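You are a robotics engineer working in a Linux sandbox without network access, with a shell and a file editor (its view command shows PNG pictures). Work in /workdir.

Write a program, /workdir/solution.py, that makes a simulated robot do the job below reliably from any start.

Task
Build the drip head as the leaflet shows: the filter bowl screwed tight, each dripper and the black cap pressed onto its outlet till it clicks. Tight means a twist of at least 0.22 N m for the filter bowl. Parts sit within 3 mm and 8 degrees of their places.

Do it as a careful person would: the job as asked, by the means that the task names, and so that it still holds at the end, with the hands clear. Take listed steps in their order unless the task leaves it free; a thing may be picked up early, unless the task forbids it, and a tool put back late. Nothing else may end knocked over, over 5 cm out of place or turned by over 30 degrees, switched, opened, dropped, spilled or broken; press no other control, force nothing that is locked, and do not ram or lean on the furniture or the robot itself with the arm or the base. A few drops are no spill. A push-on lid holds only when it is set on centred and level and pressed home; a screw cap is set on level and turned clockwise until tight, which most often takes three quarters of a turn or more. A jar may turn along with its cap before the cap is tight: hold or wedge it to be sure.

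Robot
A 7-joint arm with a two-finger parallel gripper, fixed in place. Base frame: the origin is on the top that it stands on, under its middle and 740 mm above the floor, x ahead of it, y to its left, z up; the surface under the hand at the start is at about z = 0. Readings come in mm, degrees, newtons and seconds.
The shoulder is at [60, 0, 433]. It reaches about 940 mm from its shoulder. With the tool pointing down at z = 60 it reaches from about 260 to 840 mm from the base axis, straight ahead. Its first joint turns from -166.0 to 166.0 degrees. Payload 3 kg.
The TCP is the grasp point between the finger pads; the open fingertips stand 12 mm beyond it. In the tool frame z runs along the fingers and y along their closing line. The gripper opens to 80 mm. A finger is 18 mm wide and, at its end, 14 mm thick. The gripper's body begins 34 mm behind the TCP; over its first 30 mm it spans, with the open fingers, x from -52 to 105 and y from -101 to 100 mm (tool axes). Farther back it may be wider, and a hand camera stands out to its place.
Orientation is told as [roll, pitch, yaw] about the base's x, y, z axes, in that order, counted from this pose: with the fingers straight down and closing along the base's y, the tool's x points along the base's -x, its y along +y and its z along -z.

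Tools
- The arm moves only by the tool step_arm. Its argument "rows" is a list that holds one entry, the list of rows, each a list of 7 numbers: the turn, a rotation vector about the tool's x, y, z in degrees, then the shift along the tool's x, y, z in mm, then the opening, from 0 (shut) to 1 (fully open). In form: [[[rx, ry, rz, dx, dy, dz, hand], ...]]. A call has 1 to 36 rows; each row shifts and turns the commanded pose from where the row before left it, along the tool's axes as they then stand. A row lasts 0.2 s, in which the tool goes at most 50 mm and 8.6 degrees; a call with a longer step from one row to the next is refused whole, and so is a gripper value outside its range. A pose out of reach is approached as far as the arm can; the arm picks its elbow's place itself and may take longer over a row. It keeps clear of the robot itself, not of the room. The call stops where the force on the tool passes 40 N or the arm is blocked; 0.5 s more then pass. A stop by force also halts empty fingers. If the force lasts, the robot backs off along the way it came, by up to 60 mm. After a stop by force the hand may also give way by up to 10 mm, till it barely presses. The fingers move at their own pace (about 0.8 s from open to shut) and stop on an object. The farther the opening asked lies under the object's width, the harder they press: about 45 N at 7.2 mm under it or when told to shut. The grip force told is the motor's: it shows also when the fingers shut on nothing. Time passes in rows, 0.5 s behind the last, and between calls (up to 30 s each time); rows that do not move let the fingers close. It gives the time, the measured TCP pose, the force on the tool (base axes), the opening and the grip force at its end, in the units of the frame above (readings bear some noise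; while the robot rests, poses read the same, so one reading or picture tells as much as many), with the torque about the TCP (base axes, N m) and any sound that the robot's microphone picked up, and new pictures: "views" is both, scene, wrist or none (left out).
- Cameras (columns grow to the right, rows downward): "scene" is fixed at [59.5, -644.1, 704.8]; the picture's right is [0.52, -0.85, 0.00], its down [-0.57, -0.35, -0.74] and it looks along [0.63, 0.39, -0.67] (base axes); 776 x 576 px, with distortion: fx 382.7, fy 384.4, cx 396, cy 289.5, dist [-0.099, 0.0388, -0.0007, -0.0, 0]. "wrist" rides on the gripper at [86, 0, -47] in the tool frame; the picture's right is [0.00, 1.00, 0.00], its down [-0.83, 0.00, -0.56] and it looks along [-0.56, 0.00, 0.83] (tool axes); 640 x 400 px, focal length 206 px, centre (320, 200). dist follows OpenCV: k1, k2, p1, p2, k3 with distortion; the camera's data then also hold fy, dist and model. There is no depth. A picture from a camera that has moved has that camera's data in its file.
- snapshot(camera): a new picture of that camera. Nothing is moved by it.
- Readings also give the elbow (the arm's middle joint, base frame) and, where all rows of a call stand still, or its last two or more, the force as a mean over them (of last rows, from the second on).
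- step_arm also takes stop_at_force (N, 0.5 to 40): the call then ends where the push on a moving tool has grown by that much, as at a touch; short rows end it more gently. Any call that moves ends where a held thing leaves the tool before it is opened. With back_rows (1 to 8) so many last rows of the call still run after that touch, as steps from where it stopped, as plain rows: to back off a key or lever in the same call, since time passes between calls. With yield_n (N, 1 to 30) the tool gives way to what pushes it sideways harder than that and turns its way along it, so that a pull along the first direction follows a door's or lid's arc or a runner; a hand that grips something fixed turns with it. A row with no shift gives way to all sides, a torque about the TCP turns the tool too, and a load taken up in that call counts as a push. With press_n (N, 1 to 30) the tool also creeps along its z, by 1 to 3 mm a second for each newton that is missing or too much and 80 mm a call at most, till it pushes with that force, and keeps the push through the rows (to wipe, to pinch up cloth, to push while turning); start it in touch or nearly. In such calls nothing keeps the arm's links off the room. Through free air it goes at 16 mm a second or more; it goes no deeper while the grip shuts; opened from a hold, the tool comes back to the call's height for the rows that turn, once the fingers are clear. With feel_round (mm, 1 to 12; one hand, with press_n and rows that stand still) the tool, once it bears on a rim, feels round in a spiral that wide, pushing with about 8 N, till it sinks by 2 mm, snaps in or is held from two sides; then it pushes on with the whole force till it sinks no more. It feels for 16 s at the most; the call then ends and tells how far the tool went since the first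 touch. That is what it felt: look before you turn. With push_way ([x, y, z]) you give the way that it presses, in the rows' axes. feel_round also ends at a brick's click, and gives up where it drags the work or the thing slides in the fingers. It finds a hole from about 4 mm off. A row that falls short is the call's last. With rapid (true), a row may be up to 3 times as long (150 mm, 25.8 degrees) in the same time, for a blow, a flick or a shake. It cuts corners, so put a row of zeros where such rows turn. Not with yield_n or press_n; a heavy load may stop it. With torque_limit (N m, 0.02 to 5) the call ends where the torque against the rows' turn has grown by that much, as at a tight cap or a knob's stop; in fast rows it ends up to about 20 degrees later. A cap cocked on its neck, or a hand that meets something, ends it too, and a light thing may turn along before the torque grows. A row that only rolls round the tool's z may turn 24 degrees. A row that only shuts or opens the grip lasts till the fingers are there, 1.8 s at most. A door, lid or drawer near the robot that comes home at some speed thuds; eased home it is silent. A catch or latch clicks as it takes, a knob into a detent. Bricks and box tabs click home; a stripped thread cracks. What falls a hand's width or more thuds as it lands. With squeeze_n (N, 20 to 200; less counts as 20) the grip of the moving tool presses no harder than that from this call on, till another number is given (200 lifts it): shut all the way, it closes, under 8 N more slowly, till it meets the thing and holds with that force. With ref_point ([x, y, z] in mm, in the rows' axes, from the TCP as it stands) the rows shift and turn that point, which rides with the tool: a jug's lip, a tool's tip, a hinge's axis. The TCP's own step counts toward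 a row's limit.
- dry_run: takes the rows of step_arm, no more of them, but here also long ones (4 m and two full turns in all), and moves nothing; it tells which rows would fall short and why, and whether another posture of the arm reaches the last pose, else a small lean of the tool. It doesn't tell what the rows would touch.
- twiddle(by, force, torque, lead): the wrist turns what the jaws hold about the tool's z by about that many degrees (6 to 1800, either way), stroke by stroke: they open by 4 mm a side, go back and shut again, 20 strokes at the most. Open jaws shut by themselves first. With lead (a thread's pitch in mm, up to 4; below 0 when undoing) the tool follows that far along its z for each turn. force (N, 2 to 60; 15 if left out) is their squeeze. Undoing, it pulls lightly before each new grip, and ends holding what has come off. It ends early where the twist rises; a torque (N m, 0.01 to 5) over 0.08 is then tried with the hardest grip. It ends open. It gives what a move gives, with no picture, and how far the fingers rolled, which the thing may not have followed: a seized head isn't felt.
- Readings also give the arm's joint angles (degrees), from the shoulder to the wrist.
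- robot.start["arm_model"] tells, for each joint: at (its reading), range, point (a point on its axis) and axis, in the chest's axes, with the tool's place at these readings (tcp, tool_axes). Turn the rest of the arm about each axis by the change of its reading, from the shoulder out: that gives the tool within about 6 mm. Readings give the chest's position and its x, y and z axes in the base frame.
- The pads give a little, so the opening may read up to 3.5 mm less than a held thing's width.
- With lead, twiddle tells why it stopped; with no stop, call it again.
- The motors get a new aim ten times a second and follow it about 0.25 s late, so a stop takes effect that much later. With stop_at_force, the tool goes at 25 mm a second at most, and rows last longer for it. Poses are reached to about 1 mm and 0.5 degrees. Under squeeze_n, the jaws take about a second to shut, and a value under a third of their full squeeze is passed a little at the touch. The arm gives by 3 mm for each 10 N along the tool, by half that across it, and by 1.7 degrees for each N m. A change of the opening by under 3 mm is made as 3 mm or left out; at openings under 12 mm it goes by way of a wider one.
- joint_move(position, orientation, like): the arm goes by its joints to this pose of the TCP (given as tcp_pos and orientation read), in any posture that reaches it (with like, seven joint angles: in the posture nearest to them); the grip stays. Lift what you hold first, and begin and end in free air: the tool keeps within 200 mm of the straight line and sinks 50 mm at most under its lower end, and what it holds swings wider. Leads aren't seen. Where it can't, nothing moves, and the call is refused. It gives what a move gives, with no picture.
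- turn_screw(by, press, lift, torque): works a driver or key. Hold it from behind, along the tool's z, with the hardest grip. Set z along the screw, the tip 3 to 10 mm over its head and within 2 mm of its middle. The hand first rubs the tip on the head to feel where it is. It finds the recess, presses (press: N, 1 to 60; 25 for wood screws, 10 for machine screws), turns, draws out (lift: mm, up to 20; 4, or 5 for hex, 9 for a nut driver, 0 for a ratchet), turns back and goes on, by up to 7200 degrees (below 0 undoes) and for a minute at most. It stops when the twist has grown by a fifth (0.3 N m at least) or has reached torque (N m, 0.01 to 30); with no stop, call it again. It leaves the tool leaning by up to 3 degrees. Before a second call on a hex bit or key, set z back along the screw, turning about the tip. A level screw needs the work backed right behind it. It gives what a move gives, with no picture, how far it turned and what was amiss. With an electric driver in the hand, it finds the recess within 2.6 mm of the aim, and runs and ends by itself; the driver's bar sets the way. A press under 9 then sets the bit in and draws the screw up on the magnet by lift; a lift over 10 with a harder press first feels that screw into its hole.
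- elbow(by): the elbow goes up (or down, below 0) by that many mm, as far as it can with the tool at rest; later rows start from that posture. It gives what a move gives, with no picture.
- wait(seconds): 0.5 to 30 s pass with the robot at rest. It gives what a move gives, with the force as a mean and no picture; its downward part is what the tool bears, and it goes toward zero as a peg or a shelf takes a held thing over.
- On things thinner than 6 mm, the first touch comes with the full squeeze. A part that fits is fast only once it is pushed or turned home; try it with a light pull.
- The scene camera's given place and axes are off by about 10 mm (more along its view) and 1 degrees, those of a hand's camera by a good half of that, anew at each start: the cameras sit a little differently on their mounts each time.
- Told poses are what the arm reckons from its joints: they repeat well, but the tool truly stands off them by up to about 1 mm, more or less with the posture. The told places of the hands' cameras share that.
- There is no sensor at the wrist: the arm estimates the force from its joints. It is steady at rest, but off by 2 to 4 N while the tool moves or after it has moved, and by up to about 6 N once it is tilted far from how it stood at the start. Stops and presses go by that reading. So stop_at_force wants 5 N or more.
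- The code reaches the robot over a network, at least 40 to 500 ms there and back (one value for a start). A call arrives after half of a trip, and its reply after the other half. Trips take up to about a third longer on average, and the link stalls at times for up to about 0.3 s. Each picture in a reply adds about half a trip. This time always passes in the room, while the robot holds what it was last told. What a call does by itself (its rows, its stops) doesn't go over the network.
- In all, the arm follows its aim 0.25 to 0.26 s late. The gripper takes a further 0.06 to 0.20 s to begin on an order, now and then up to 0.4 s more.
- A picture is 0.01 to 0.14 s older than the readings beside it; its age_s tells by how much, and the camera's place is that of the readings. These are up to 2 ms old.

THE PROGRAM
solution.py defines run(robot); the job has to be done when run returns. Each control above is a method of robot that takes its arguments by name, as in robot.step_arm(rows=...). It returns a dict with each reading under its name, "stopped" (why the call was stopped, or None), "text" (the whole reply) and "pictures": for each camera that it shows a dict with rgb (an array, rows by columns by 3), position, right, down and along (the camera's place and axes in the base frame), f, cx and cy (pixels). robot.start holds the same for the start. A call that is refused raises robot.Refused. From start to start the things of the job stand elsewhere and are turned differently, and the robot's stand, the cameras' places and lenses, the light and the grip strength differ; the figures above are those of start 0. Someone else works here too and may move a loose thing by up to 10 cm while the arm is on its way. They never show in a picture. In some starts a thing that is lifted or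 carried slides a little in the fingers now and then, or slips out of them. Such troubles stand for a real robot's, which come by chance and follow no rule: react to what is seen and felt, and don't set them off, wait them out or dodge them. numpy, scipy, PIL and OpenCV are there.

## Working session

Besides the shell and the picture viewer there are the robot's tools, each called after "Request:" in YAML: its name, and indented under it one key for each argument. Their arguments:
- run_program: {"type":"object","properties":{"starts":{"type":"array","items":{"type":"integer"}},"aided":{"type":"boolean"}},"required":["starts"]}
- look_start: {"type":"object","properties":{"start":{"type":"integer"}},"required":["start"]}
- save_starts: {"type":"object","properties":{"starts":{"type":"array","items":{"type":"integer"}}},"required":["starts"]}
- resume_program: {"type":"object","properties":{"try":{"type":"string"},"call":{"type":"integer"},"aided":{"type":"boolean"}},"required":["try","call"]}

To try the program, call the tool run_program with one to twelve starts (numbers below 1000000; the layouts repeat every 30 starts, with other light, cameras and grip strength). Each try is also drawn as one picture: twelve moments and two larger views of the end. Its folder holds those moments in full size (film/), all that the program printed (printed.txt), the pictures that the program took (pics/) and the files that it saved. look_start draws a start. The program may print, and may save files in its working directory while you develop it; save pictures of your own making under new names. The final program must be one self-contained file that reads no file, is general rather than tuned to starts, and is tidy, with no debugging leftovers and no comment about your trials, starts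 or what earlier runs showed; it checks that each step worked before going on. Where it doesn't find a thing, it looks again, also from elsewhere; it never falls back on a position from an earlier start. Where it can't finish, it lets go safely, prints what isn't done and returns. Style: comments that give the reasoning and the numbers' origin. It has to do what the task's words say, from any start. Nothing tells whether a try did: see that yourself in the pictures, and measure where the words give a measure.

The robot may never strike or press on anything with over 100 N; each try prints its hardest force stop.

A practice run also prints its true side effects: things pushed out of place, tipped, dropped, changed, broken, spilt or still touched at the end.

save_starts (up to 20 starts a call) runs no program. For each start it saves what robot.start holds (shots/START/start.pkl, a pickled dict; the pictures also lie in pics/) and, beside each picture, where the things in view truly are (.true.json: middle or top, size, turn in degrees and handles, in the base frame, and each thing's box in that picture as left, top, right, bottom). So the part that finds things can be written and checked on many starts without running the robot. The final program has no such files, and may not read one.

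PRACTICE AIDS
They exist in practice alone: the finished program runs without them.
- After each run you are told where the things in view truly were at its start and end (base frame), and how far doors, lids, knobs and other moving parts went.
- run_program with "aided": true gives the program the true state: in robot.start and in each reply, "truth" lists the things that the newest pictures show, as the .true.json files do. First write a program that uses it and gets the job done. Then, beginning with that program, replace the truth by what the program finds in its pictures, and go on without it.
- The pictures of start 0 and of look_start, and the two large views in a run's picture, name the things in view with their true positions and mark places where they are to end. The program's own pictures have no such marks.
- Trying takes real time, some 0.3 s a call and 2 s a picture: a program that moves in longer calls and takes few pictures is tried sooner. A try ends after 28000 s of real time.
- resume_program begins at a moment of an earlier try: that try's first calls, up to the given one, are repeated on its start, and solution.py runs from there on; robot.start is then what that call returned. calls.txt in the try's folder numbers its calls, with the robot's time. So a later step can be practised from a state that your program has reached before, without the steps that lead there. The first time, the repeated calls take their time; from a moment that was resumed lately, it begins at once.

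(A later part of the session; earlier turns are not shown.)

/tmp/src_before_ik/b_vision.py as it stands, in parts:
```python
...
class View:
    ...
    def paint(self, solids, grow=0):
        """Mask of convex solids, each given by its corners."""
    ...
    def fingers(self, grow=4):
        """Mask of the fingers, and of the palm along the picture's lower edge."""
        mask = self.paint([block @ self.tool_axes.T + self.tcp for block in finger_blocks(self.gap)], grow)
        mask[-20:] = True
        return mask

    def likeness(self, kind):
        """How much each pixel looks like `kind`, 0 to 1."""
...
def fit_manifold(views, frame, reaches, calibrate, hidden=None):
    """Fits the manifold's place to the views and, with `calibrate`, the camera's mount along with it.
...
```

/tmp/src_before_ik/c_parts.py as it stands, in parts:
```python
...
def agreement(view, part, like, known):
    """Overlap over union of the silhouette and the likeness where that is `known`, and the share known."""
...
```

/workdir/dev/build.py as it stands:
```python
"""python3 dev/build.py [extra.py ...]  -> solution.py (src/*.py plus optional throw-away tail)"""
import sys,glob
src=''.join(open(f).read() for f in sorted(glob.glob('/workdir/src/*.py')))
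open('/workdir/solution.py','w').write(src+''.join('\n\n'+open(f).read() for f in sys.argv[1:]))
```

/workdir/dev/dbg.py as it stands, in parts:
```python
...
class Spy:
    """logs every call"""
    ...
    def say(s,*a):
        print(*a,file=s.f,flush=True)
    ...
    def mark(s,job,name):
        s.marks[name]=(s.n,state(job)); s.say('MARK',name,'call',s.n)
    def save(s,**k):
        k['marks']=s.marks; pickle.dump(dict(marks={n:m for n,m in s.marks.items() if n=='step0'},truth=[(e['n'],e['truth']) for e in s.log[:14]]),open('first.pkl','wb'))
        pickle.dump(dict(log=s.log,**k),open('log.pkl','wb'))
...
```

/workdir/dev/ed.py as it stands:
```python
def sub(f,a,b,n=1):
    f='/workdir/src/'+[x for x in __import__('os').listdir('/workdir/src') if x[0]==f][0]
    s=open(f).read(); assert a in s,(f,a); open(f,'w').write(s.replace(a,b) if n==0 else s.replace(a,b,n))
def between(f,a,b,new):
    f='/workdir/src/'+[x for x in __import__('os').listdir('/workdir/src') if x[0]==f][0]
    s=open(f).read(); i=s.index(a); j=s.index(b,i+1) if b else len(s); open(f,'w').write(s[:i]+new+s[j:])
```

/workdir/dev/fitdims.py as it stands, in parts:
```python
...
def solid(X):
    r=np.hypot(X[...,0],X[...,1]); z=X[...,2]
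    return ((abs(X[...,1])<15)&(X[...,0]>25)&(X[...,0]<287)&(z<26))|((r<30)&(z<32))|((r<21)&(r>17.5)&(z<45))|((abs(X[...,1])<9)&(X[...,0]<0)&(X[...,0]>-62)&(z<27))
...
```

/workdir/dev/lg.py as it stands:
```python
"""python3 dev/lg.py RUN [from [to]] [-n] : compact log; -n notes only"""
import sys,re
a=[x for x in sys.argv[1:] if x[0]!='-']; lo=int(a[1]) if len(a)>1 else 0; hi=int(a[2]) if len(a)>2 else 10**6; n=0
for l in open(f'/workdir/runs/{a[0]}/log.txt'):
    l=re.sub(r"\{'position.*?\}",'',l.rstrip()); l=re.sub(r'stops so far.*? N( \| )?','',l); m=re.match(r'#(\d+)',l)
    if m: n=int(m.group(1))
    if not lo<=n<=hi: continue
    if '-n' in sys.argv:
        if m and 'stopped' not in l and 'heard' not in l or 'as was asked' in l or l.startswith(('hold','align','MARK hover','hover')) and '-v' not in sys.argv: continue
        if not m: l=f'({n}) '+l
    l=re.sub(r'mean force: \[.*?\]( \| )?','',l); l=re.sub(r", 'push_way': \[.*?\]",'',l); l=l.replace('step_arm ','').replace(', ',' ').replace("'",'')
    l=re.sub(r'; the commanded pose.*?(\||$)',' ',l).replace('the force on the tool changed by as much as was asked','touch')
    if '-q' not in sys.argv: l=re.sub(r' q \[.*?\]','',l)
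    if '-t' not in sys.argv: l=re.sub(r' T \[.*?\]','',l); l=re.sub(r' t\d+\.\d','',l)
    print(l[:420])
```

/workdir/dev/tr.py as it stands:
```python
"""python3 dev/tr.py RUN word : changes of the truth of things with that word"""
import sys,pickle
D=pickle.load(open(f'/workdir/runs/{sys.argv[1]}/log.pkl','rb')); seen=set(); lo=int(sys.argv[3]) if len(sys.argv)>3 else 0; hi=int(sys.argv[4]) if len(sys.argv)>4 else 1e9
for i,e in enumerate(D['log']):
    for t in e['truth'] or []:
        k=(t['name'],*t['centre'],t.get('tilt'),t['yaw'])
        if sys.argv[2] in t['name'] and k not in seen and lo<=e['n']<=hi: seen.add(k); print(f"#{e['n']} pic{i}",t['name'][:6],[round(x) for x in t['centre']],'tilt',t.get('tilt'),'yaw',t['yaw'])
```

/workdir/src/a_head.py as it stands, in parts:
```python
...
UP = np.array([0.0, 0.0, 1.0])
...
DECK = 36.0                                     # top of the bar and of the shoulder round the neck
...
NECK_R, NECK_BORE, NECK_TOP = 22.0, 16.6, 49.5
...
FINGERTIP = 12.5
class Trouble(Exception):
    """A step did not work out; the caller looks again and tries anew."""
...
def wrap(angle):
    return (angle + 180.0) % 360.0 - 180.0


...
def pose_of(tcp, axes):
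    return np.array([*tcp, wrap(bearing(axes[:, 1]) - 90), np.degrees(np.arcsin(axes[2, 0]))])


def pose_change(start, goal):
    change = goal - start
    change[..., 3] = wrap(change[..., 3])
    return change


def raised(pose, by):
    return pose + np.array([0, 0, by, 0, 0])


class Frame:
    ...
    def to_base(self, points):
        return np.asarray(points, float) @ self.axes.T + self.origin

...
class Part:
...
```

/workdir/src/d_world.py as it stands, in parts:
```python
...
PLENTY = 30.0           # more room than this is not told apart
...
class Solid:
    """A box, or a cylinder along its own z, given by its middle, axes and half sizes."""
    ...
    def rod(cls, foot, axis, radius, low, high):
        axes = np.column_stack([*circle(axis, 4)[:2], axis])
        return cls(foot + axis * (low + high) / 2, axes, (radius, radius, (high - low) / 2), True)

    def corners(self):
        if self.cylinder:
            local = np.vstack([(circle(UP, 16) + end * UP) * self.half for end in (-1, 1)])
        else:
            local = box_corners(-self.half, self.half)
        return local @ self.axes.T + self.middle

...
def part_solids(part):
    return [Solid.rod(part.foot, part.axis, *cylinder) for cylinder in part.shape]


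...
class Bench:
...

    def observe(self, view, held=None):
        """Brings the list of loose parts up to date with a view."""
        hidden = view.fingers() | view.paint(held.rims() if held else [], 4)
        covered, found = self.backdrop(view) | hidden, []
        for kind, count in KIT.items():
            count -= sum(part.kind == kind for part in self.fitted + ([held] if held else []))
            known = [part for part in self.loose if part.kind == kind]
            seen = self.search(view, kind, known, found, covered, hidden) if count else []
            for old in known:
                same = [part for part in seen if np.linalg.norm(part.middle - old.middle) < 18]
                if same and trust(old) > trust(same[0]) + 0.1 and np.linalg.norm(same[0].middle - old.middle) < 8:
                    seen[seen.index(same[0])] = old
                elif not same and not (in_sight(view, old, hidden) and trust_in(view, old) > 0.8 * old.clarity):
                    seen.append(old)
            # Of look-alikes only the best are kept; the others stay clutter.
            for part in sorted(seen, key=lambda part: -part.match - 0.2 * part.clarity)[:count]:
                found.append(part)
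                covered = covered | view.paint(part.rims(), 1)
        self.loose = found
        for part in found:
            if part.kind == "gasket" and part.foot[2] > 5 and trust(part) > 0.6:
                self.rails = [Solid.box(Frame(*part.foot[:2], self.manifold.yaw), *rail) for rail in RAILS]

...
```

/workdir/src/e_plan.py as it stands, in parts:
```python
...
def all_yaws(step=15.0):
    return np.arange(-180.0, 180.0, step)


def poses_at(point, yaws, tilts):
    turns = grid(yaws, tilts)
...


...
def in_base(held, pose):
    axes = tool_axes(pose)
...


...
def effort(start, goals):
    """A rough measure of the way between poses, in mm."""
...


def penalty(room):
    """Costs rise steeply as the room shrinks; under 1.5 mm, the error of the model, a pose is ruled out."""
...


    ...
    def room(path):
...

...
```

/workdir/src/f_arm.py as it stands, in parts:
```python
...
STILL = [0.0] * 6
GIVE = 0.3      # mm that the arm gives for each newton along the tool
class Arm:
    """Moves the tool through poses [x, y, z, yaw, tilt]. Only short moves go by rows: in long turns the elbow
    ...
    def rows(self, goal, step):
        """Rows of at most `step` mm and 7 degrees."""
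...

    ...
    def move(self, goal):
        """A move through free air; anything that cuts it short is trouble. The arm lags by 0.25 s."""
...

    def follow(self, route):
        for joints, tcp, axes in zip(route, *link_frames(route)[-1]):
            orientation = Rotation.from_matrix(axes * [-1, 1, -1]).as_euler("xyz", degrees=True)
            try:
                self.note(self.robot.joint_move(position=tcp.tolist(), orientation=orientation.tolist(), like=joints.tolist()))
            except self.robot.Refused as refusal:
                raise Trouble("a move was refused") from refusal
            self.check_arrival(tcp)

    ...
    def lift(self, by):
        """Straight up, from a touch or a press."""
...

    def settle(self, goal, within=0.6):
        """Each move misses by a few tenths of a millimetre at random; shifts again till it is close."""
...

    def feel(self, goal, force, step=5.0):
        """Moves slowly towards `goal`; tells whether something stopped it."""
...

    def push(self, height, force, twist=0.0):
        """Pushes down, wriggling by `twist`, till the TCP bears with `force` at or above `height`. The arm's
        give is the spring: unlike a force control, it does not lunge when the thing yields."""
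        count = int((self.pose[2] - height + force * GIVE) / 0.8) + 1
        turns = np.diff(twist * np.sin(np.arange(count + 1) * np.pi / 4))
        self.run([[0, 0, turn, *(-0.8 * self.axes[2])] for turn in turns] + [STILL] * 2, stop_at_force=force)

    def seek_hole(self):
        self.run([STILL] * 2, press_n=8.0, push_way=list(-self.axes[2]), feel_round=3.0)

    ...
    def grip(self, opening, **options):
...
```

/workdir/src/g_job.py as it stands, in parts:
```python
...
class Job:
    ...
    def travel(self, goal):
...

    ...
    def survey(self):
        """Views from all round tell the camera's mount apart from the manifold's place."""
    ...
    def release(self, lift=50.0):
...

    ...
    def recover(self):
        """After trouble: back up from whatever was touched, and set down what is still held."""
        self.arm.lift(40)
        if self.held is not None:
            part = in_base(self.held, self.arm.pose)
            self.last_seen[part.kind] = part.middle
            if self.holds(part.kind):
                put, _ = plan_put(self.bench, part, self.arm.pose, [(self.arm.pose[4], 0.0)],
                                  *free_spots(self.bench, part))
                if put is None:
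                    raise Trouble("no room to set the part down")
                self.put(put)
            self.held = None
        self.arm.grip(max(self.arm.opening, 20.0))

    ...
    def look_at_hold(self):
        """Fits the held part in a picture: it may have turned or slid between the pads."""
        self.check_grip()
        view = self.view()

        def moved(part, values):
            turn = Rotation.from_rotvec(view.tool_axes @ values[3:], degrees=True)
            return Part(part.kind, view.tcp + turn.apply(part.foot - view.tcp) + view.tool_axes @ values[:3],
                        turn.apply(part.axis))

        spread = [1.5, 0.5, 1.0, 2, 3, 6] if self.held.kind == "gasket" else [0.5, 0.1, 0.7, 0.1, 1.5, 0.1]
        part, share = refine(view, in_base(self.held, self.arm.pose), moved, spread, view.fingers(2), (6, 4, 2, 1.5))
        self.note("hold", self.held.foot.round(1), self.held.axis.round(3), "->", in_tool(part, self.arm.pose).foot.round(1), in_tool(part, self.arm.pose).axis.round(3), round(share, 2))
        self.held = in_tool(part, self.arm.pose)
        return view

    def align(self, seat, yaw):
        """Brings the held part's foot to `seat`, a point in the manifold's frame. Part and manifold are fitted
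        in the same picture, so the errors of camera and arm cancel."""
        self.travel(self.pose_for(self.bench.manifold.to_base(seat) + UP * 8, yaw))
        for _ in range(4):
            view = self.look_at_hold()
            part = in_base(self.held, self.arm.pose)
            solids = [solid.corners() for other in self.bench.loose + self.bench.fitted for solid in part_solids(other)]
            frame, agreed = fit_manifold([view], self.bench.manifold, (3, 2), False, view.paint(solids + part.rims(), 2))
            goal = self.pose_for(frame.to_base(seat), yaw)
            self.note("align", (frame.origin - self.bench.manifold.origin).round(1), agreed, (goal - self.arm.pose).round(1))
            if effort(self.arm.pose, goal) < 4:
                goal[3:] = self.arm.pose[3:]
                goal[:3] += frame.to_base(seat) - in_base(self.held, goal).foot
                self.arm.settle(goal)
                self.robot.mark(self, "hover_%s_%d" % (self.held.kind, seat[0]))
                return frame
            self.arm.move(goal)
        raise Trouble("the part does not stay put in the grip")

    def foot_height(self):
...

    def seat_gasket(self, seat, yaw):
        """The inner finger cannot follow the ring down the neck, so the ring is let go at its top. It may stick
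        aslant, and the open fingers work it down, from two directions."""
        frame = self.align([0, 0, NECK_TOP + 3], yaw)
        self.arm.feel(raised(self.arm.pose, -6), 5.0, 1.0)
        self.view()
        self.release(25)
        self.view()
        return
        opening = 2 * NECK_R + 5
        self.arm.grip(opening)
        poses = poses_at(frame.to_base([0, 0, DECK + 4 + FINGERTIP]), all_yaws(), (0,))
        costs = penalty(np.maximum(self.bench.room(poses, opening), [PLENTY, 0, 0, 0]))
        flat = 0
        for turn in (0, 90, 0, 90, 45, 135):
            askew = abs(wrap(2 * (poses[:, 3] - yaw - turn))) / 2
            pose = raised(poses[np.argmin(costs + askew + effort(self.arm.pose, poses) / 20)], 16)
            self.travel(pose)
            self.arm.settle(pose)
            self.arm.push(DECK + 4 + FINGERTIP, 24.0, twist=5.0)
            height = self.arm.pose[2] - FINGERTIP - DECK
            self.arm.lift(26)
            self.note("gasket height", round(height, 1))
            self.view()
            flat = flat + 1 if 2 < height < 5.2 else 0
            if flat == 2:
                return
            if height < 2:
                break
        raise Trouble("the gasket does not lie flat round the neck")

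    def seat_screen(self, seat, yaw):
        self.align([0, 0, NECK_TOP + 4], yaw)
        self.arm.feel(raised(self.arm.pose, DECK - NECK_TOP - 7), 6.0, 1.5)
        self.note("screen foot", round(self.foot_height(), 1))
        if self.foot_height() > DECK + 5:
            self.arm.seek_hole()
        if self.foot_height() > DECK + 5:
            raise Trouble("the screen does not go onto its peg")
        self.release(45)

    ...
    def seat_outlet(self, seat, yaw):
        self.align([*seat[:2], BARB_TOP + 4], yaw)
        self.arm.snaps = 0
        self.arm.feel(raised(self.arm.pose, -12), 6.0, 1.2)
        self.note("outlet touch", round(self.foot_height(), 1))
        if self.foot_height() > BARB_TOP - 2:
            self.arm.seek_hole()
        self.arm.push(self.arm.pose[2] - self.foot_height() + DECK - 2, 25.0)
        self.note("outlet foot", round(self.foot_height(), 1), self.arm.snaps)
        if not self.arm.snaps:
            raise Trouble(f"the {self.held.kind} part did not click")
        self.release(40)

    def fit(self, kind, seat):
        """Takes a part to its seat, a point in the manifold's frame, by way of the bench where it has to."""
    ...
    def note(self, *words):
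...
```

```bash
cd /workdir; cat > /tmp/p.py <<'E'
exec(open('/workdir/dev/ed.py').read())
between('g','    def seat_gasket','    def seat_screen','''    def seat_gasket(self, seat, yaw):
        """The fingers cannot follow the ring down the neck from inside, so it is let go at the neck's top.
        It fits snugly, and the open fingers press it down from there."""
        frame = self.align([0, 0, NECK_TOP + 3], yaw)
        self.arm.feel(raised(self.arm.pose, -6), 5.0, 1.0)
        self.release(8)
        opening, lowest = 2 * NECK_R + 3, DECK + 4 + FINGERTIP
        self.arm.grip(opening)
        poses = poses_at(frame.to_base([0, 0, lowest]), yaw + all_yaws(), (0,))
        costs = penalty(np.maximum(self.bench.room(poses, opening), [PLENTY, 0, 0, 0]))
        for turn, force in ((0, 25.0), (0, 32.0), (90, 32.0), (45, 32.0), (135, 32.0)):
            askew = abs(wrap(2 * (poses[:, 3] - yaw - turn))) / 2
            pose = poses[np.argmin(costs + askew + effort(self.arm.pose, poses) / 20)]
            pose[:3] = frame.to_base([0, 0, lowest + 16])
            self.travel(pose)
            self.arm.settle(pose, 0.8)
            self.arm.push(lowest, force)
            proud = self.arm.pose[2] - lowest
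            self.arm.lift(26)
            view = self.view()
            frame = self.manifold_in(view, Part("gasket", frame.to_base(seat), UP))
            hidden = view.fingers(2) | view.paint([Solid.rod(frame.origin, UP, NECK_R, DECK + 4, NECK_TOP).corners()])
            match, _ = agreement(view, Part("gasket", frame.to_base(seat), UP), view.likeness("gasket"), np.float32(~hidden))
            self.note("gasket proud", round(proud, 1), round(match, 2))
            if proud < 1.5 and match > 0.5:
                return
        raise Trouble("the gasket does not lie flat round the neck")

''')
sub('g','''            part = in_base(self.held, self.arm.pose)
            solids = [solid.corners() for other in self.bench.loose + self.bench.fitted for solid in part_solids(other)]
            frame, agreed = fit_manifold([view], self.bench.manifold, (3, 2), False, view.paint(solids + part.rims(), 2))
''','''            frame = self.manifold_in(view, in_base(self.held, self.arm.pose))
''')
sub('g',', agreed, (goal - self.arm.pose).round(1))',', pose_change(self.arm.pose, goal).round(1))')
sub('g','''    def align(self''','''    def manifold_in(self, view, part):
        """The manifold's frame as this view shows it, past `part` and all the others."""
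        rims = [rim for other in (part, *self.bench.loose, *self.bench.fitted) for rim in other.rims()]
        return fit_manifold([view], self.bench.manifold, (3, 2), False, view.paint(rims, 2))[0]

    def align(self''')
sub('g','[1.5, 0.5, 1.0, 2, 3, 6] if self.held.kind == "gasket"','[0.5, 0.5, 1.0, 0.05, 0.05, 0.05] if self.held.kind == "gasket"')
between('f','    def push(self','    def seek_hole','''    def push(self, height, force):
        """Pushes down till the TCP bears with `force` at or above `height`. The arm's give is the spring:
        unlike a force control, it does not lunge when the thing yields."""
        count = int((self.pose[2] - height + force * GIVE) / 0.8) + 1
        self.run([[0, 0, 0, *(-0.8 * self.axes[2])]] * count + [STILL] * 2, stop_at_force=force)

''')
sub('f','''                raise Trouble("a move was refused") from refusal''','''                self.robot.say("REFUSED", refusal, tcp.round(), orientation.round(), joints.round())
                self.move(pose_of(tcp, axes))''')
sub('g','''        self.arm.push(self.arm.pose[2] - self.foot_height() + DECK - 2, 25.0)
        self.note("outlet foot", round(self.foot_height(), 1), self.arm.snaps)
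        if not self.arm.snaps:
            raise Trouble(f"the {self.held.kind} part did not click")
        self.release(40)
''','''        for force in (25.0, 31.0, 37.0):    # a click takes up to 25 N, and the force reading is 4 N off
            self.arm.push(self.arm.pose[2] - self.foot_height() + DECK - 3, force)
            self.note("outlet foot", round(self.foot_height(), 1), self.arm.snaps)
            if self.arm.snaps:
                self.release(40)
                return
        raise Trouble(f"the {self.held.kind} part did not click")
''')
sub('d','''    def observe(self, view, held=None):
        """Brings the list of loose parts up to date with a view."""
        hidden = view.fingers() | view.paint(held.rims() if held else [], 4)
''','''    def observe(self, view):
        """Brings the list of loose parts up to date with a view."""
        hidden = view.fingers() | view.paint([rim for part in self.fitted for rim in part.rims()], 4)
''')
sub('d','for part in self.fitted + ([held] if held else []))','for part in self.fitted)')
E
python3 /tmp/p.py; cat > dev/e10.py <<'E'
def run(robot):
    spy=Spy(robot); job=Job(spy)
    try:
        job.survey(); spy.mark(job,'step0'); job.fit('gasket',np.array([0,0,DECK])); print('DONE')
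    except Exception: print(traceback.format_exc()[-500:])
    spy.save()
E
python3 dev/build.py dev/dbg.py dev/e10.py; cat dev/sim.py dev/t16.py; ls runs/*/first.pkl | tr '\n' ' '
```

```text
"""offline planner check with perfect outcomes"""
exec(open('/workdir/dev/common.py').read())
import json
def layout(s):
    T={}
    for f in glob.glob(f'/workdir/shots/{s}/pics/*.true.json'):
        for t in json.load(open(f))['things']: T[(t['name'],*t['centre'])]=t
    T=list(T.values()); g=[t for t in T if t['name']=='rubber gasket'][0]
    m=Frame(*Frame(*g['centre'][:2],g['yaw']).to_base([146,189,0])[:2],g['yaw'])
    ls=[Frame(*Frame(*t['centre'][:2],t['yaw']).to_base([0,-96.5,0])[:2],t['yaw']) for t in T if t['name']=='leaflet']
    ls=[l for l in ls if m.to_local(l.origin)[0]<400] or [Frame(*m.to_base([60,95,0])[:2],m.yaw-8)]
    b=Bench(m,ls+[Frame(*m.to_base([635,111,0])[:2],m.yaw)])
    b.loose=[true_part(t) for t in T if t['name'] in NAMES]
    b.outline=cv2.convexHull(np.float32(m.to_base(grid((-235,720),(-278,160),(0,)))[:,:2]))
    b.clutter=[Solid.box(m,*x) for x in (((405,-130,0),(425,-110,44)),((465,-130,0),(545,-108,20)),((425,-235,0),(600,-160,32)),((470,-50,0),(650,50,60)))]
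    b.rails=[Solid.box(Frame(*g['centre'][:2],m.yaw),*r) for r in RAILS]
    return b
def J(b,p): return b.posture(p[None],b.obstacles())[0][0]
def pose_s(p): return '['+' '.join(f'{x:.0f}' for x in p)+']'
def simulate(s,verbose=False,b=None):
    b=b or layout(s); m=b.manifold; pose=np.array([*m.to_base([100,-60,200]),m.yaw+90,10]); out=[]; t0=time.time()
    steps=[('gasket',0,36),('screen',0,36),('bowl',0,40)]+[(k,x,36) for k,x in zip(('blue','red','black','yellow','red','green'),OUTLETS)]
    for k,x,z in steps:
        seat=m.to_base([x,0,z]); part=[p for p in b.loose if p.kind==k][0]; shifts=0; txt=k+':'
        for n in range(6):
            try:
                pose=find_lookout(b,pose,part.middle,80,170)
                mv=plan_move(b,pose,part,seat,shifts)
                h=in_tool(part,mv.grasp)
                r0=find_route(b,J(b,pose),raised(mv.grasp,50),mv.gap)
                b.loose.remove(part)
                r=find_route(b,J(b,raised(mv.grasp,20)),raised(mv.put,70 if mv.mounts and k=='bowl' else 25),width(k),part_spheres(h))
            except Trouble as e:
                txt+=f' FAIL({e})'
                if part in b.loose: b.loose.remove(part)
                break
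            new=in_base(h,mv.put); pose=raised(mv.put,50)
            kindm='M' if mv.mounts else 'S' if mv.put[4]==mv.grasp[4] else 'T'
            txt+=f' {kindm}{mv.cost:.0f}/{mv.grasp[4]:.0f}'+(f'>{mv.put[4]:.0f}' if kindm=='T' else '')+f'^{link_frames(r)[-1][0][:,2].max():.0f}'
            if verbose: print(k,kindm,round(mv.cost),pose_s(mv.grasp),mv.gap,b.room(mv.grasp,mv.gap).round(),pose_s(mv.put),b.room(mv.put,width(k)+8).round(),[pose_s(w) for w in r])
            if mv.mounts: b.fitted.append(Part(k,seat,UP)); break
            shifts+=kindm=='S'
            part=resting(k,new.middle,UP if new.axis[2]>.7 else lying_axis(k,bearing(new.axis))); b.loose.append(part)
        if verbose or 'FAIL' in txt or max(map(int,__import__('re').findall(r'[MST](\d+)',txt)))>60 or max(map(int,__import__('re').findall(r'\^(\d+)',txt)))>200: out.append(txt)
    print(s,' | '.join(out),f'{time.time()-t0:.0f}s',flush=True)
if __name__=='__main__':
    a=[int(x) for x in sys.argv[1:]]
    for s in a: simulate(s,len(a)==1)
__name__='x'
exec(open('/workdir/dev/sim.py').read()); exec(open('/workdir/dev/load.py').read().split('\n',1)[1])
ims=[]
for a in sys.argv[1:]:
    s,txt=a.split(':'); b=layout(int(s)); im=plot(b,s=.9)[190:560,30:700].copy()
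    c=b.manifold.to_local(SHOULDER)
    for r in (750,800): cv2.circle(im,(int((c[0]+300)*.9-30),int((330-c[1])*.9-190)),int(r*.9),(200,200,100))
    cv2.putText(im,a,(5,20),0,.6,(0,0,0),2); ims.append(cv2.resize(im,None,fx=.8,fy=.8,interpolation=cv2.INTER_AREA))
sheet(ims,3)
runs/035_start0/first.pkl runs/035_start1/first.pkl runs/035_start11/first.pkl runs/035_start13/first.pkl runs/035_start18/first.pkl runs/035_start19/first.pkl runs/035_start20/first.pkl runs/035_start21/first.pkl runs/035_start23/first.pkl runs/035_start26/first.pkl runs/035_start6/first.pkl runs/035_start9/first.pkl runs/036_start13/first.pkl runs/037_start13/first.pkl runs/038_start1/first.pkl runs/038_start11/first.pkl runs/038_start13/first.pkl runs/038_start14/first.pkl runs/038_start15/first.pkl runs/038_start18/first.pkl runs/039_start11/first.pkl 
```

Request:
run_program:
  starts: [4,5,7,10,16,17,22,24,25,27,28,29]
  aided: true

```text
start 4: the program ran to its end; ended at 100 s after 54 calls; force stops 1, the hardest at 66 N; side effects: dr gasket is still touched; picture: runs/040_start4/film.png
truly, at the start (base frame, mm): filter screen middle [739.0, 163.0, 31.0], turned 13.0 degrees; rubber gasket middle [693.0, -109.0, 12.0], turned 87.0 degrees; filter bowl middle [688.0, -13.0, 27.0], turned 47.0 degrees; blue dripper middle [699.0, 212.0, 10.0], turned -41.0 degrees; red dripper middle [692.0, -166.0, 10.0], turned -51.0 degrees; blanking cap middle [528.0, 376.0, 10.0], turned -138.0 degrees; yellow dripper middle [568.0, 31.0, 10.0], turned -23.0 degrees; red dripper middle [585.0, 90.0, 10.0], turned 158.0 degrees; green dripper middle [529.0, -97.0, 10.0], turned -176.0 degrees; leaflet middle [341.0, 53.0, 133.0], turned 92.0 degrees
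truly, at the end (base frame, mm): filter screen middle [739.0, 163.0, 31.0], turned 13.0 degrees; rubber gasket middle [512.0, 46.0, 38.0], turned 83.0 degrees; filter bowl middle [688.0, -13.0, 27.0], turned 47.0 degrees; blue dripper middle [699.0, 212.0, 10.0], turned -41.0 degrees; red dripper middle [692.0, -166.0, 10.0], turned -51.0 degrees; blanking cap middle [528.0, 376.0, 10.0], turned -138.0 degrees; red dripper middle [585.0, 90.0, 10.0], turned 158.0 degrees; leaflet middle [341.0, 53.0, 133.0], turned 92.0 degrees; long axle sleeve middle [652.0, 454.0, 19.0], turned 87.0 degrees; ignition lead boot middle [106.0, 217.0, 7.0], turned 87.0 degrees
DONE

start 5: the program ran to its end; ended at 101 s after 62 calls; force stops 0; side effects: none; picture: runs/040_start5/film.png
truly, at the start (base frame, mm): filter screen middle [496.0, 364.0, 31.0], turned -54.0 degrees; rubber gasket middle [599.0, 558.0, 12.0], turned 141.0 degrees; filter bowl middle [468.0, 630.0, 27.0], turned -33.0 degrees; blue dripper middle [553.0, 514.0, 10.0], turned -36.0 degrees; red dripper middle [279.0, 703.0, 10.0], turned 80.0 degrees; blanking cap middle [240.0, 749.0, 10.0], turned -154.0 degrees; yellow dripper middle [375.0, 402.0, 10.0], turned -82.0 degrees; red dripper middle [384.0, 731.0, 10.0], turned -112.0 degrees; green dripper middle [357.0, 633.0, 10.0], turned -141.0 degrees
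truly, at the end (base frame, mm): filter screen middle [496.0, 364.0, 31.0], turned -54.0 degrees; rubber gasket middle [363.0, 512.0, 38.0], turned 146.0 degrees; filter bowl middle [468.0, 630.0, 27.0], turned -33.0 degrees; blue dripper middle [553.0, 514.0, 10.0], turned -36.0 degrees; red dripper middle [279.0, 703.0, 10.0], turned 80.0 degrees; blanking cap middle [240.0, 749.0, 10.0], turned -154.0 degrees; yellow dripper middle [375.0, 402.0, 10.0], turned -82.0 degrees; red dripper middle [384.0, 731.0, 10.0], turned -112.0 degrees; green dripper middle [357.0, 633.0, 10.0], turned -141.0 degrees; leaflet middle [190.0, 372.0, 133.0], turned 136.0 degrees; long axle sleeve middle [126.0, 872.0, 19.0], turned 139.0 degrees
DONE

start 7: the program ran to its end; ended at 90 s after 60 calls; force stops 0; side effects: none; picture: runs/040_start7/film.png
truly, at the start (base frame, mm): filter screen middle [588.0, -126.0, 31.0], turned 114.0 degrees; rubber gasket middle [741.0, -202.0, 12.0], turned 83.0 degrees; filter bowl middle [763.0, -27.0, 27.0], turned 145.0 degrees; blue dripper middle [746.0, 234.0, 10.0], turned -161.0 degrees; red dripper middle [591.0, -195.0, 10.0], turned 73.0 degrees; blanking cap middle [697.0, 252.0, 10.0], turned -59.0 degrees; yellow dripper middle [728.0, 299.0, 10.0], turned 97.0 degrees; red dripper middle [706.0, 91.0, 10.0], turned 29.0 degrees; green dripper middle [745.0, 146.0, 10.0], turned 55.0 degrees; leaflet middle [379.0, 120.0, 133.0], turned 84.0 degrees
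truly, at the end (base frame, mm): filter screen middle [588.0, -126.0, 31.0], turned 114.0 degrees; rubber gasket middle [570.0, -36.0, 38.0], turned 76.0 degrees; filter bowl middle [763.0, -27.0, 27.0], turned 145.0 degrees; blue dripper middle [746.0, 234.0, 10.0], turned -161.0 degrees; red dripper middle [591.0, -195.0, 10.0], turned 73.0 degrees; blanking cap middle [697.0, 252.0, 10.0], turned -59.0 degrees; red dripper middle [706.0, 91.0, 10.0], turned 29.0 degrees; green dripper middle [745.0, 146.0, 10.0], turned 55.0 degrees; leaflet middle [379.0, 120.0, 133.0], turned 84.0 degrees; ignition lead boot middle [170.0, 103.0, 7.0], turned 83.0 degrees; ignition lead boot middle [177.0, 163.0, 7.0], turned 83.0 degrees
DONE

start 10: the program ran to its end; ended at 92 s after 61 calls; force stops 0; side effects: none; picture: runs/040_start10/film.png
truly, at the start (base frame, mm): filter screen middle [731.0, 145.0, 31.0], turned -144.0 degrees; rubber gasket middle [800.0, -46.0, 12.0], turned 92.0 degrees; filter bowl middle [513.0, -73.0, 27.0], turned -153.0 degrees; blue dripper middle [706.0, -34.0, 10.0], turned -51.0 degrees; red dripper middle [694.0, 305.0, 10.0], turned -64.0 degrees; blanking cap middle [745.0, 222.0, 10.0], turned -130.0 degrees; yellow dripper middle [657.0, 415.0, 10.0], turned 79.0 degrees; red dripper middle [692.0, 252.0, 10.0], turned 179.0 degrees; green dripper middle [833.0, 262.0, 10.0], turned -170.0 degrees; leaflet middle [450.0, 235.0, 133.0], turned 90.0 degrees
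truly, at the end (base frame, mm): filter screen middle [731.0, 145.0, 31.0], turned -144.0 degrees; rubber gasket middle [608.0, 98.0, 38.0], turned 99.0 degrees; filter bowl middle [513.0, -73.0, 27.0], turned -153.0 degrees; blue dripper middle [706.0, -34.0, 10.0], turned -51.0 degrees; red dripper middle [692.0, 252.0, 10.0], turned 179.0 degrees; green dripper middle [833.0, 262.0, 10.0], turned -170.0 degrees; leaflet middle [450.0, 235.0, 133.0], turned 90.0 degrees; ignition lead boot middle [193.0, 181.0, 7.0], turned 91.0 degrees; ignition lead boot middle [192.0, 241.0, 7.0], turned 91.0 degrees
DONE

start 16: the program ran to its end; ended at 106 s after 59 calls; force stops 0; side effects: none; picture: runs/040_start16/film.png
truly, at the start (base frame, mm): filter screen middle [852.0, 84.0, 31.0], turned -17.0 degrees; rubber gasket middle [824.0, -128.0, 12.0], turned 85.0 degrees; filter bowl middle [739.0, -104.0, 27.0], turned -29.0 degrees; blue dripper middle [760.0, 331.0, 10.0], turned -118.0 degrees; red dripper middle [742.0, -187.0, 10.0], turned 43.0 degrees; blanking cap middle [761.0, 36.0, 10.0], turned 139.0 degrees; yellow dripper middle [663.0, -112.0, 10.0], turned 175.0 degrees; red dripper middle [774.0, 207.0, 10.0], turned -180.0 degrees; green dripper middle [849.0, 188.0, 10.0], turned 58.0 degrees
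truly, at the end (base frame, mm): filter screen middle [852.0, 84.0, 31.0], turned -17.0 degrees; rubber gasket middle [649.0, 34.0, 39.0], turned 80.0 degrees; filter bowl middle [739.0, -104.0, 27.0], turned -29.0 degrees; red dripper middle [742.0, -187.0, 10.0], turned 43.0 degrees; blanking cap middle [761.0, 36.0, 10.0], turned 139.0 degrees; yellow dripper middle [663.0, -112.0, 10.0], turned 175.0 degrees; green dripper middle [849.0, 188.0, 10.0], turned 58.0 degrees; leaflet middle [510.0, 149.0, 133.0], turned 85.0 degrees; ignition lead boot middle [245.0, 162.0, 7.0], turned 85.0 degrees; ignition lead boot middle [250.0, 221.0, 7.0], turned 85.0 degrees
DONE

start 17: the program ran to its end; ended at 89 s after 57 calls; force stops 0; side effects: none; picture: runs/040_start17/film.png
truly, at the start (base frame, mm): filter screen middle [691.0, 220.0, 31.0], turned 92.0 degrees; rubber gasket middle [760.0, -64.0, 12.0], turned 93.0 degrees; filter bowl middle [693.0, 47.0, 27.0], turned -44.0 degrees; blue dripper middle [656.0, 329.0, 10.0], turned -159.0 degrees; red dripper middle [600.0, -84.0, 10.0], turned 7.0 degrees; blanking cap middle [634.0, 257.0, 10.0], turned 167.0 degrees; yellow dripper middle [599.0, -13.0, 10.0], turned -4.0 degrees; red dripper middle [625.0, 131.0, 10.0], turned -178.0 degrees; green dripper middle [763.0, 289.0, 10.0], turned 24.0 degrees; leaflet middle [400.0, 75.0, 133.0], turned 94.0 degrees
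truly, at the end (base frame, mm): filter screen middle [691.0, 220.0, 31.0], turned 92.0 degrees; rubber gasket middle [564.0, 72.0, 38.0], turned 95.0 degrees; filter bowl middle [693.0, 47.0, 27.0], turned -44.0 degrees; red dripper middle [600.0, -84.0, 10.0], turned 7.0 degrees; yellow dripper middle [599.0, -13.0, 10.0], turned -4.0 degrees; red dripper middle [625.0, 131.0, 10.0], turned -178.0 degrees; green dripper middle [763.0, 289.0, 10.0], turned 24.0 degrees; leaflet middle [400.0, 75.0, 133.0], turned 94.0 degrees; ignition lead boot middle [147.0, 142.0, 7.0], turned 93.0 degrees; ignition lead boot middle [144.0, 202.0, 7.0], turned 93.0 degrees
DONE

start 22: the program ran to its end; ended at 112 s after 58 calls; force stops 0; side effects: none; picture: runs/040_start22/film.png
truly, at the start (base frame, mm): filter screen middle [678.0, 203.0, 31.0], turned 174.0 degrees; rubber gasket middle [713.0, -18.0, 12.0], turned 90.0 degrees; filter bowl middle [618.0, 40.0, 27.0], turned 57.0 degrees; blue dripper middle [692.0, 98.0, 10.0], turned 48.0 degrees; red dripper middle [553.0, -67.0, 10.0], turned -100.0 degrees; blanking cap middle [616.0, 285.0, 10.0], turned 54.0 degrees; yellow dripper middle [672.0, 455.0, 10.0], turned 8.0 degrees; red dripper middle [693.0, 328.0, 10.0], turned -128.0 degrees; green dripper middle [753.0, 366.0, 10.0], turned -99.0 degrees; leaflet middle [318.0, 761.0, 133.0], turned 90.0 degrees; ignition lead boot middle [108.0, 706.0, 7.0], turned 90.0 degrees; ignition lead boot middle [109.0, 276.0, 7.0], turned 90.0 degrees; leaflet middle [328.0, 157.0, 133.0], turned 75.0 degrees; ignition lead boot middle [108.0, 766.0, 7.0], turned 90.0 degrees
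truly, at the end (base frame, mm): filter screen middle [678.0, 203.0, 31.0], turned 174.0 degrees; rubber gasket middle [523.0, 127.0, 38.0], turned 80.0 degrees; filter bowl middle [618.0, 40.0, 27.0], turned 57.0 degrees; blue dripper middle [692.0, 98.0, 10.0], turned 48.0 degrees; red dripper middle [553.0, -67.0, 10.0], turned -100.0 degrees; blanking cap middle [616.0, 285.0, 10.0], turned 54.0 degrees; yellow dripper middle [672.0, 455.0, 10.0], turned 8.0 degrees; red dripper middle [693.0, 328.0, 10.0], turned -128.0 degrees; green dripper middle [753.0, 366.0, 10.0], turned -99.0 degrees; leaflet middle [328.0, 157.0, 133.0], turned 75.0 degrees; long axle sleeve middle [642.0, 542.0, 19.0], turned 90.0 degrees
DONE

start 24: the program ran to its end; ended at 86 s after 53 calls; force stops 0; side effects: none; picture: runs/040_start24/film.png
truly, at the start (base frame, mm): filter screen middle [640.0, 334.0, 31.0], turned -59.0 degrees; rubber gasket middle [757.0, 43.0, 12.0], turned 97.0 degrees; filter bowl middle [729.0, 119.0, 27.0], turned -42.0 degrees; blue dripper middle [743.0, 369.0, 10.0], turned 113.0 degrees; red dripper middle [675.0, 421.0, 10.0], turned 79.0 degrees; blanking cap middle [648.0, 275.0, 10.0], turned 115.0 degrees; yellow dripper middle [543.0, 516.0, 10.0], turned 20.0 degrees; red dripper middle [594.0, 419.0, 10.0], turned -144.0 degrees; green dripper middle [678.0, 544.0, 10.0], turned 160.0 degrees; leaflet middle [393.0, 260.0, 133.0], turned 101.0 degrees; long axle sleeve middle [624.0, 592.0, 19.0], turned 97.0 degrees
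truly, at the end (base frame, mm): filter screen middle [640.0, 334.0, 31.0], turned -59.0 degrees; rubber gasket middle [552.0, 166.0, 38.0], turned 43.0 degrees; filter bowl middle [729.0, 119.0, 27.0], turned -42.0 degrees; blue dripper middle [743.0, 369.0, 10.0], turned 113.0 degrees; red dripper middle [675.0, 421.0, 10.0], turned 79.0 degrees; blanking cap middle [648.0, 275.0, 10.0], turned 115.0 degrees; yellow dripper middle [543.0, 516.0, 10.0], turned 20.0 degrees; red dripper middle [594.0, 419.0, 10.0], turned -144.0 degrees; green dripper middle [678.0, 544.0, 10.0], turned 160.0 degrees; leaflet middle [393.0, 260.0, 133.0], turned 101.0 degrees; long axle sleeve middle [624.0, 592.0, 19.0], turned 97.0 degrees
DONE

start 25: the program ran to its end; ended at 99 s after 58 calls; force stops 0; side effects: none; picture: runs/040_start25/film.png
truly, at the start (base frame, mm): filter screen middle [177.0, 569.0, 31.0], turned -110.0 degrees; rubber gasket middle [590.0, 527.0, 12.0], turned 139.0 degrees; filter bowl middle [515.0, 427.0, 27.0], turned 123.0 degrees; blue dripper middle [246.0, 665.0, 10.0], turned 126.0 degrees; red dripper middle [396.0, 754.0, 10.0], turned -151.0 degrees; blanking cap middle [350.0, 619.0, 10.0], turned -50.0 degrees; yellow dripper middle [519.0, 558.0, 10.0], turned -99.0 degrees; red dripper middle [48.0, 754.0, 10.0], turned -141.0 degrees; green dripper middle [253.0, 767.0, 10.0], turned -108.0 degrees; leaflet middle [191.0, 353.0, 133.0], turned 139.0 degrees
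truly, at the end (base frame, mm): filter screen middle [177.0, 569.0, 31.0], turned -110.0 degrees; rubber gasket middle [356.0, 476.0, 38.0], turned 143.0 degrees; filter bowl middle [475.0, 493.0, 27.0], turned -175.0 degrees; blue dripper middle [246.0, 665.0, 10.0], turned 126.0 degrees; red dripper middle [396.0, 754.0, 10.0], turned -151.0 degrees; blanking cap middle [350.0, 619.0, 10.0], turned -50.0 degrees; yellow dripper middle [519.0, 558.0, 10.0], turned -99.0 degrees; red dripper middle [48.0, 754.0, 10.0], turned -141.0 degrees; green dripper middle [253.0, 767.0, 10.0], turned -108.0 degrees; leaflet middle [191.0, 353.0, 133.0], turned 139.0 degrees; long axle sleeve middle [123.0, 839.0, 19.0], turned 139.0 degrees
DONE

start 27: the program ran to its end; ended at 92 s after 59 calls; force stops 0; side effects: none; picture: runs/040_start27/film.png
truly, at the start (base frame, mm): filter screen middle [749.0, 95.0, 31.0], turned -169.0 degrees; rubber gasket middle [790.0, -9.0, 12.0], turned 90.0 degrees; filter bowl middle [748.0, 306.0, 27.0], turned 84.0 degrees; blue dripper middle [704.0, 149.0, 10.0], turned 82.0 degrees; red dripper middle [757.0, 153.0, 10.0], turned -34.0 degrees; blanking cap middle [667.0, -7.0, 10.0], turned -97.0 degrees; yellow dripper middle [704.0, 378.0, 10.0], turned -169.0 degrees; red dripper middle [810.0, 228.0, 10.0], turned -87.0 degrees; green dripper middle [825.0, 94.0, 10.0], turned 112.0 degrees; leaflet middle [394.0, 149.0, 133.0], turned 83.0 degrees
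truly, at the end (base frame, mm): filter screen middle [749.0, 95.0, 31.0], turned -169.0 degrees; rubber gasket middle [602.0, 137.0, 40.0], turned 91.0 degrees; blue dripper middle [704.0, 149.0, 10.0], turned 82.0 degrees; red dripper middle [757.0, 153.0, 10.0], turned -34.0 degrees; blanking cap middle [667.0, -7.0, 10.0], turned -97.0 degrees; yellow dripper middle [704.0, 378.0, 10.0], turned -169.0 degrees; red dripper middle [810.0, 228.0, 10.0], turned -87.0 degrees; green dripper middle [825.0, 94.0, 10.0], turned 112.0 degrees; leaflet middle [394.0, 149.0, 133.0], turned 83.0 degrees; ignition lead boot middle [187.0, 224.0, 7.0], turned 90.0 degrees; long axle sleeve middle [718.0, 552.0, 19.0], turned 90.0 degrees; ignition lead boot middle [187.0, 284.0, 7.0], turned 90.0 degrees
DONE

start 28: the program ran to its end; ended at 94 s after 58 calls; force stops 1, the hardest at 40 N; side effects: none; picture: runs/040_start28/film.png
truly, at the start (base frame, mm): filter screen middle [608.0, -242.0, 31.0], turned 168.0 degrees; rubber gasket middle [730.0, -203.0, 12.0], turned 85.0 degrees; filter bowl middle [674.0, 113.0, 27.0], turned 124.0 degrees; blue dripper middle [664.0, 4.0, 10.0], turned -102.0 degrees; red dripper middle [628.0, -66.0, 10.0], turned 120.0 degrees; blanking cap middle [613.0, -135.0, 10.0], turned -51.0 degrees; yellow dripper middle [796.0, 295.0, 10.0], turned 122.0 degrees; red dripper middle [798.0, -66.0, 10.0], turned 154.0 degrees; green dripper middle [764.0, 91.0, 10.0], turned 59.0 degrees; leaflet middle [391.0, 30.0, 133.0], turned 96.0 degrees
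truly, at the end (base frame, mm): filter screen middle [608.0, -242.0, 31.0], turned 168.0 degrees; rubber gasket middle [553.0, -43.0, 38.0], turned 80.0 degrees; filter bowl middle [674.0, 113.0, 27.0], turned 124.0 degrees; blue dripper middle [664.0, 4.0, 10.0], turned -102.0 degrees; red dripper middle [628.0, -66.0, 10.0], turned 120.0 degrees; blanking cap middle [613.0, -135.0, 10.0], turned -51.0 degrees; yellow dripper middle [796.0, 295.0, 10.0], turned 122.0 degrees; red dripper middle [798.0, -66.0, 10.0], turned 154.0 degrees; green dripper middle [764.0, 91.0, 10.0], turned 59.0 degrees; leaflet middle [391.0, 30.0, 133.0], turned 96.0 degrees; ignition lead boot middle [148.0, 81.0, 7.0], turned 85.0 degrees; ignition lead boot middle [153.0, 140.0, 7.0], turned 85.0 degrees
DONE

start 29: the program ran to its end; ended at 108 s after 59 calls; force stops 1, the hardest at 59 N; side effects: dr gasket is still touched; picture: runs/040_start29/film.png
truly, at the start (base frame, mm): filter screen middle [533.0, 445.0, 31.0], turned 60.0 degrees; rubber gasket middle [602.0, 482.0, 12.0], turned 135.0 degrees; filter bowl middle [410.0, 711.0, 27.0], turned -128.0 degrees; blue dripper middle [258.0, 717.0, 10.0], turned -30.0 degrees; red dripper middle [490.0, 652.0, 10.0], turned 115.0 degrees; blanking cap middle [402.0, 491.0, 10.0], turned -57.0 degrees; yellow dripper middle [469.0, 475.0, 10.0], turned -150.0 degrees; red dripper middle [349.0, 603.0, 10.0], turned -7.0 degrees; green dripper middle [369.0, 550.0, 10.0], turned 134.0 degrees; leaflet middle [216.0, 354.0, 133.0], turned 135.0 degrees
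truly, at the end (base frame, mm): filter screen middle [533.0, 445.0, 31.0], turned 60.0 degrees; rubber gasket middle [366.0, 450.0, 38.0], turned 136.0 degrees; filter bowl middle [410.0, 711.0, 27.0], turned -128.0 degrees; blue dripper middle [258.0, 717.0, 10.0], turned -30.0 degrees; red dripper middle [490.0, 652.0, 10.0], turned 115.0 degrees; blanking cap middle [402.0, 491.0, 10.0], turned -57.0 degrees; yellow dripper middle [469.0, 475.0, 10.0], turned -150.0 degrees; red dripper middle [349.0, 603.0, 10.0], turned -7.0 degrees; green dripper middle [369.0, 550.0, 10.0], turned 134.0 degrees; leaflet middle [216.0, 354.0, 133.0], turned 135.0 degrees; long axle sleeve middle [156.0, 829.0, 19.0], turned 135.0 degrees
DONE
```

```bash
cd /workdir; for s in 4 27 ; do python3 dev/lg.py 040_start$s 0 | sed -n '/hover_gasket/,$p' | cut -c1-260; done; python3 dev/lg.py 040_start29 0 | tail -5 | cut -c1-260;python3 dev/lg.py 040_start28 0 | grep -i "40 N" | cut -c1-260; grep -h "gasket proud" runs/040*/log.txt | tr '\n' ' '; python3 dev/tr.py 040_start27 gasket 45
```

```text
MARK hover_gasket_0 call 46
#47 7 {stop_at_force: 5.0} [512.6 45.2 62.6] [-0.1 0.0 -48.0] F [-1.0 -1.1 0.0] gap 13.9 0.0 stopped in row 7: touch 
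#48 1  [512.7 45.2 62.6] [-0.1 0.0 -48.0] F [-0.4 -0.9 -0.6] gap 3.9 0.1 
#49 2  [512.1 45.3 70.4] [0.3 -0.2 -48.0] F [-0.5 -0.4 -0.7] gap 3.9 0.0
#50 1  [512.2 45.3 70.5] [0.3 -0.2 -48.0] F [-0.4 -0.5 -0.8] gap 46.5 0.0 
#51 joint_move   [511.9 45.3 68.4] [-0.1 0.0 -48.0] F [-0.3 0.2 -0.6] gap 46.5 0.1
#52 32 {stop_at_force: 25.0} [513.3 45.4 52.6] [-0.1 -0.1 -48.0] F [-5.4 0.2 20.7] gap 46.5 0.2 
#53 3  [513.5 45.3 53.0] [-0.1 0.0 -48.0] F [-0.5 0.8 -0.3] gap 46.5 0.0 stopped in row 2: the force on the tool passed its limit at 66 N (the readings are from after the stop) 
#54 snap 15
gasket proud 0.1 0.71
MARK hover_gasket_0 call 51
#52 7 {stop_at_force: 5.0} [600.5 136.7 63.2] [0.0 -0.3 165.2] F [-1.4 0.5 1.2] gap 14.0 0.1 stopped in row 7: touch 
#53 1  [600.5 136.7 63.2] [0.0 -0.3 165.2] F [-0.8 0.7 0.5] gap 3.6 0.0 
#54 2  [600.3 137.0 70.4] [0.0 -0.4 165.2] F [-0.9 0.2 -1.2] gap 3.6 0.1
#55 1  [600.8 137.4 71.2] [0.2 0.0 165.4] F [-1.2 0.3 -0.6] gap 46.8 0.0 
#56 joint_move   [600.7 137.2 68.4] [0.2 0.0 165.4] F [-1.1 0.0 0.5] gap 46.8 0.2
#57 32 {stop_at_force: 25.0} [601.8 136.8 53.7] [0.3 0.0 165.4] F [-6.4 -2.7 22.5] gap 46.8 1.0 
#58 3  [600.3 136.4 70.0] [-0.4 -0.1 165.4] F [-0.7 1.0 -1.7] gap 46.8 0.0
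#59 snap 16
gasket proud 1.2 0.82
#56 joint_move   [363.1 450.2 68.1] [0.0 -0.2 -135.1] F [0.2 0.2 -0.3] gap 46.8 0.1
#57 31 {stop_at_force: 25.0} [363.5 451.8 52.1] [0.1 0.1 -135.1] F [-3.3 -1.3 18.2] gap 46.8 0.1 
#58 3  [363.2 451.7 52.6] [0.1 -0.2 -135.1] F [-0.1 -0.6 2.2] gap 47.0 0.3 stopped in row 2: the force on the tool passed its limit at 59 N (the readings are from after the stop) 
#59 snap 15
gasket proud -0.4 0.77
#56 32 {stop_at_force: 25.0} [552.4 -42.5 52.5] [0.0 0.1 175.4] F [-0.5 1.1 -2.2] gap 47.4 0.1 stopped in row 30: the force on the tool passed its limit at 40 N (the readings are from after the stop) 
gasket proud 0.3 0.79 gasket proud 0.5 0.87 gasket proud -0.3 0.81 gasket proud 0.2 0.79 gasket proud -0.4 0.75 gasket proud -0.3 0.79 gasket proud 1.2 0.82 gasket proud 0.0 0.77 gasket proud -0.4 0.77 gasket proud 0.1 0.71 gasket proud -0.2 0.82 gasket proud 9.7 0.31 gasket proud 0.3 0.79 #47 pic14 rubber [602, 137, 63] tilt 1 yaw 91.0
#49 pic15 rubber [600, 138, 54] tilt 0 yaw 91.0
#59 pic16 rubber [602, 137, 40] tilt 1 yaw 91.0
```

```bash
cd /workdir; cat > dev/e9.py <<'E'
def run(robot):
    arm=Arm(robot); p0=arm.pose[:3].copy()
    def seq(name,rows,n,**k):
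        out=[]
        for i in range(n):
            arm.run(rows[i%len(rows)],**k); out.append(arm.pose[:3]-p0)
        print(name); 
        for a in np.array(out).T: print(' '.join(f'{x:.1f}' for x in a))
    seq('updown',[[[0,0,0,0,0,3],STILL],[[0,0,0,0,0,-3],STILL]],10)
    seq('down',[[[0,0,0,0,0,1.5]]*2],8,stop_at_force=8)
    seq('x.2',[[[0,0,0,-.2,0,0],STILL]],14)
    seq('still',[[STILL]*2],6)
E
python3 dev/build.py dev/e9.py
```

```text
(no output)
```

Request:
run_program:
  starts: [4]
  aided: true

```text
start 4: the program ran to its end; ended at 48 s after 38 calls; force stops 0; side effects: none; picture: runs/041_start4/film.png
truly, at the start (base frame, mm): filter screen middle [739.0, 163.0, 31.0], turned 13.0 degrees; rubber gasket middle [693.0, -109.0, 12.0], turned 87.0 degrees; filter bowl middle [688.0, -13.0, 27.0], turned 47.0 degrees; blue dripper middle [699.0, 212.0, 10.0], turned -41.0 degrees; red dripper middle [692.0, -166.0, 10.0], turned -51.0 degrees; blanking cap middle [528.0, 376.0, 10.0], turned -138.0 degrees; yellow dripper middle [568.0, 31.0, 10.0], turned -23.0 degrees; red dripper middle [585.0, 90.0, 10.0], turned 158.0 degrees; green dripper middle [529.0, -97.0, 10.0], turned -176.0 degrees; leaflet middle [341.0, 53.0, 133.0], turned 92.0 degrees
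truly, at the end (base frame, mm): filter screen middle [739.0, 163.0, 31.0], turned 13.0 degrees; rubber gasket middle [693.0, -109.0, 12.0], turned 87.0 degrees; filter bowl middle [688.0, -13.0, 27.0], turned 47.0 degrees; blue dripper middle [699.0, 212.0, 10.0], turned -41.0 degrees; red dripper middle [692.0, -166.0, 10.0], turned -51.0 degrees; blanking cap middle [528.0, 376.0, 10.0], turned -138.0 degrees; yellow dripper middle [568.0, 31.0, 10.0], turned -23.0 degrees; red dripper middle [585.0, 90.0, 10.0], turned 158.0 degrees; green dripper middle [529.0, -97.0, 10.0], turned -176.0 degrees; leaflet middle [341.0, 53.0, 133.0], turned 92.0 degrees
updown
0.1 0.2 0.0 0.0 0.1 0.3 0.0 -0.2 0.0 0.1
-0.4 -0.4 -0.3 -0.4 -0.5 -0.5 -0.2 -0.3 -0.4 -0.3
-2.7 -0.1 -3.0 -0.1 -3.6 -0.2 -2.7 0.3 -2.8 0.1
down
0.1 0.2 0.0 0.1 0.3 0.1 0.1 0.1
-0.4 -0.3 -0.4 -0.5 -0.7 -0.6 -0.6 -0.4
-2.9 -6.0 -8.6 -11.8 -15.0 -17.9 -21.1 -24.0
x.2
0.2 0.2 0.1 1.3 1.2 1.2 1.2 1.2 2.0 2.0 2.0 2.0 2.0 2.7
-0.5 -0.4 -0.5 -0.4 -0.4 -0.4 -0.4 -0.4 -0.1 -0.1 -0.1 -0.1 -0.1 0.0
-24.0 -24.0 -24.0 -24.2 -24.2 -24.2 -24.2 -24.2 -24.1 -24.1 -24.1 -24.1 -24.1 -24.1
still
2.7 2.7 2.7 2.7 2.7 2.7
-0.1 -0.1 -0.1 -0.1 -0.1 -0.1
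-24.1 -24.1 -24.1 -24.1 -24.1 -24.1
```

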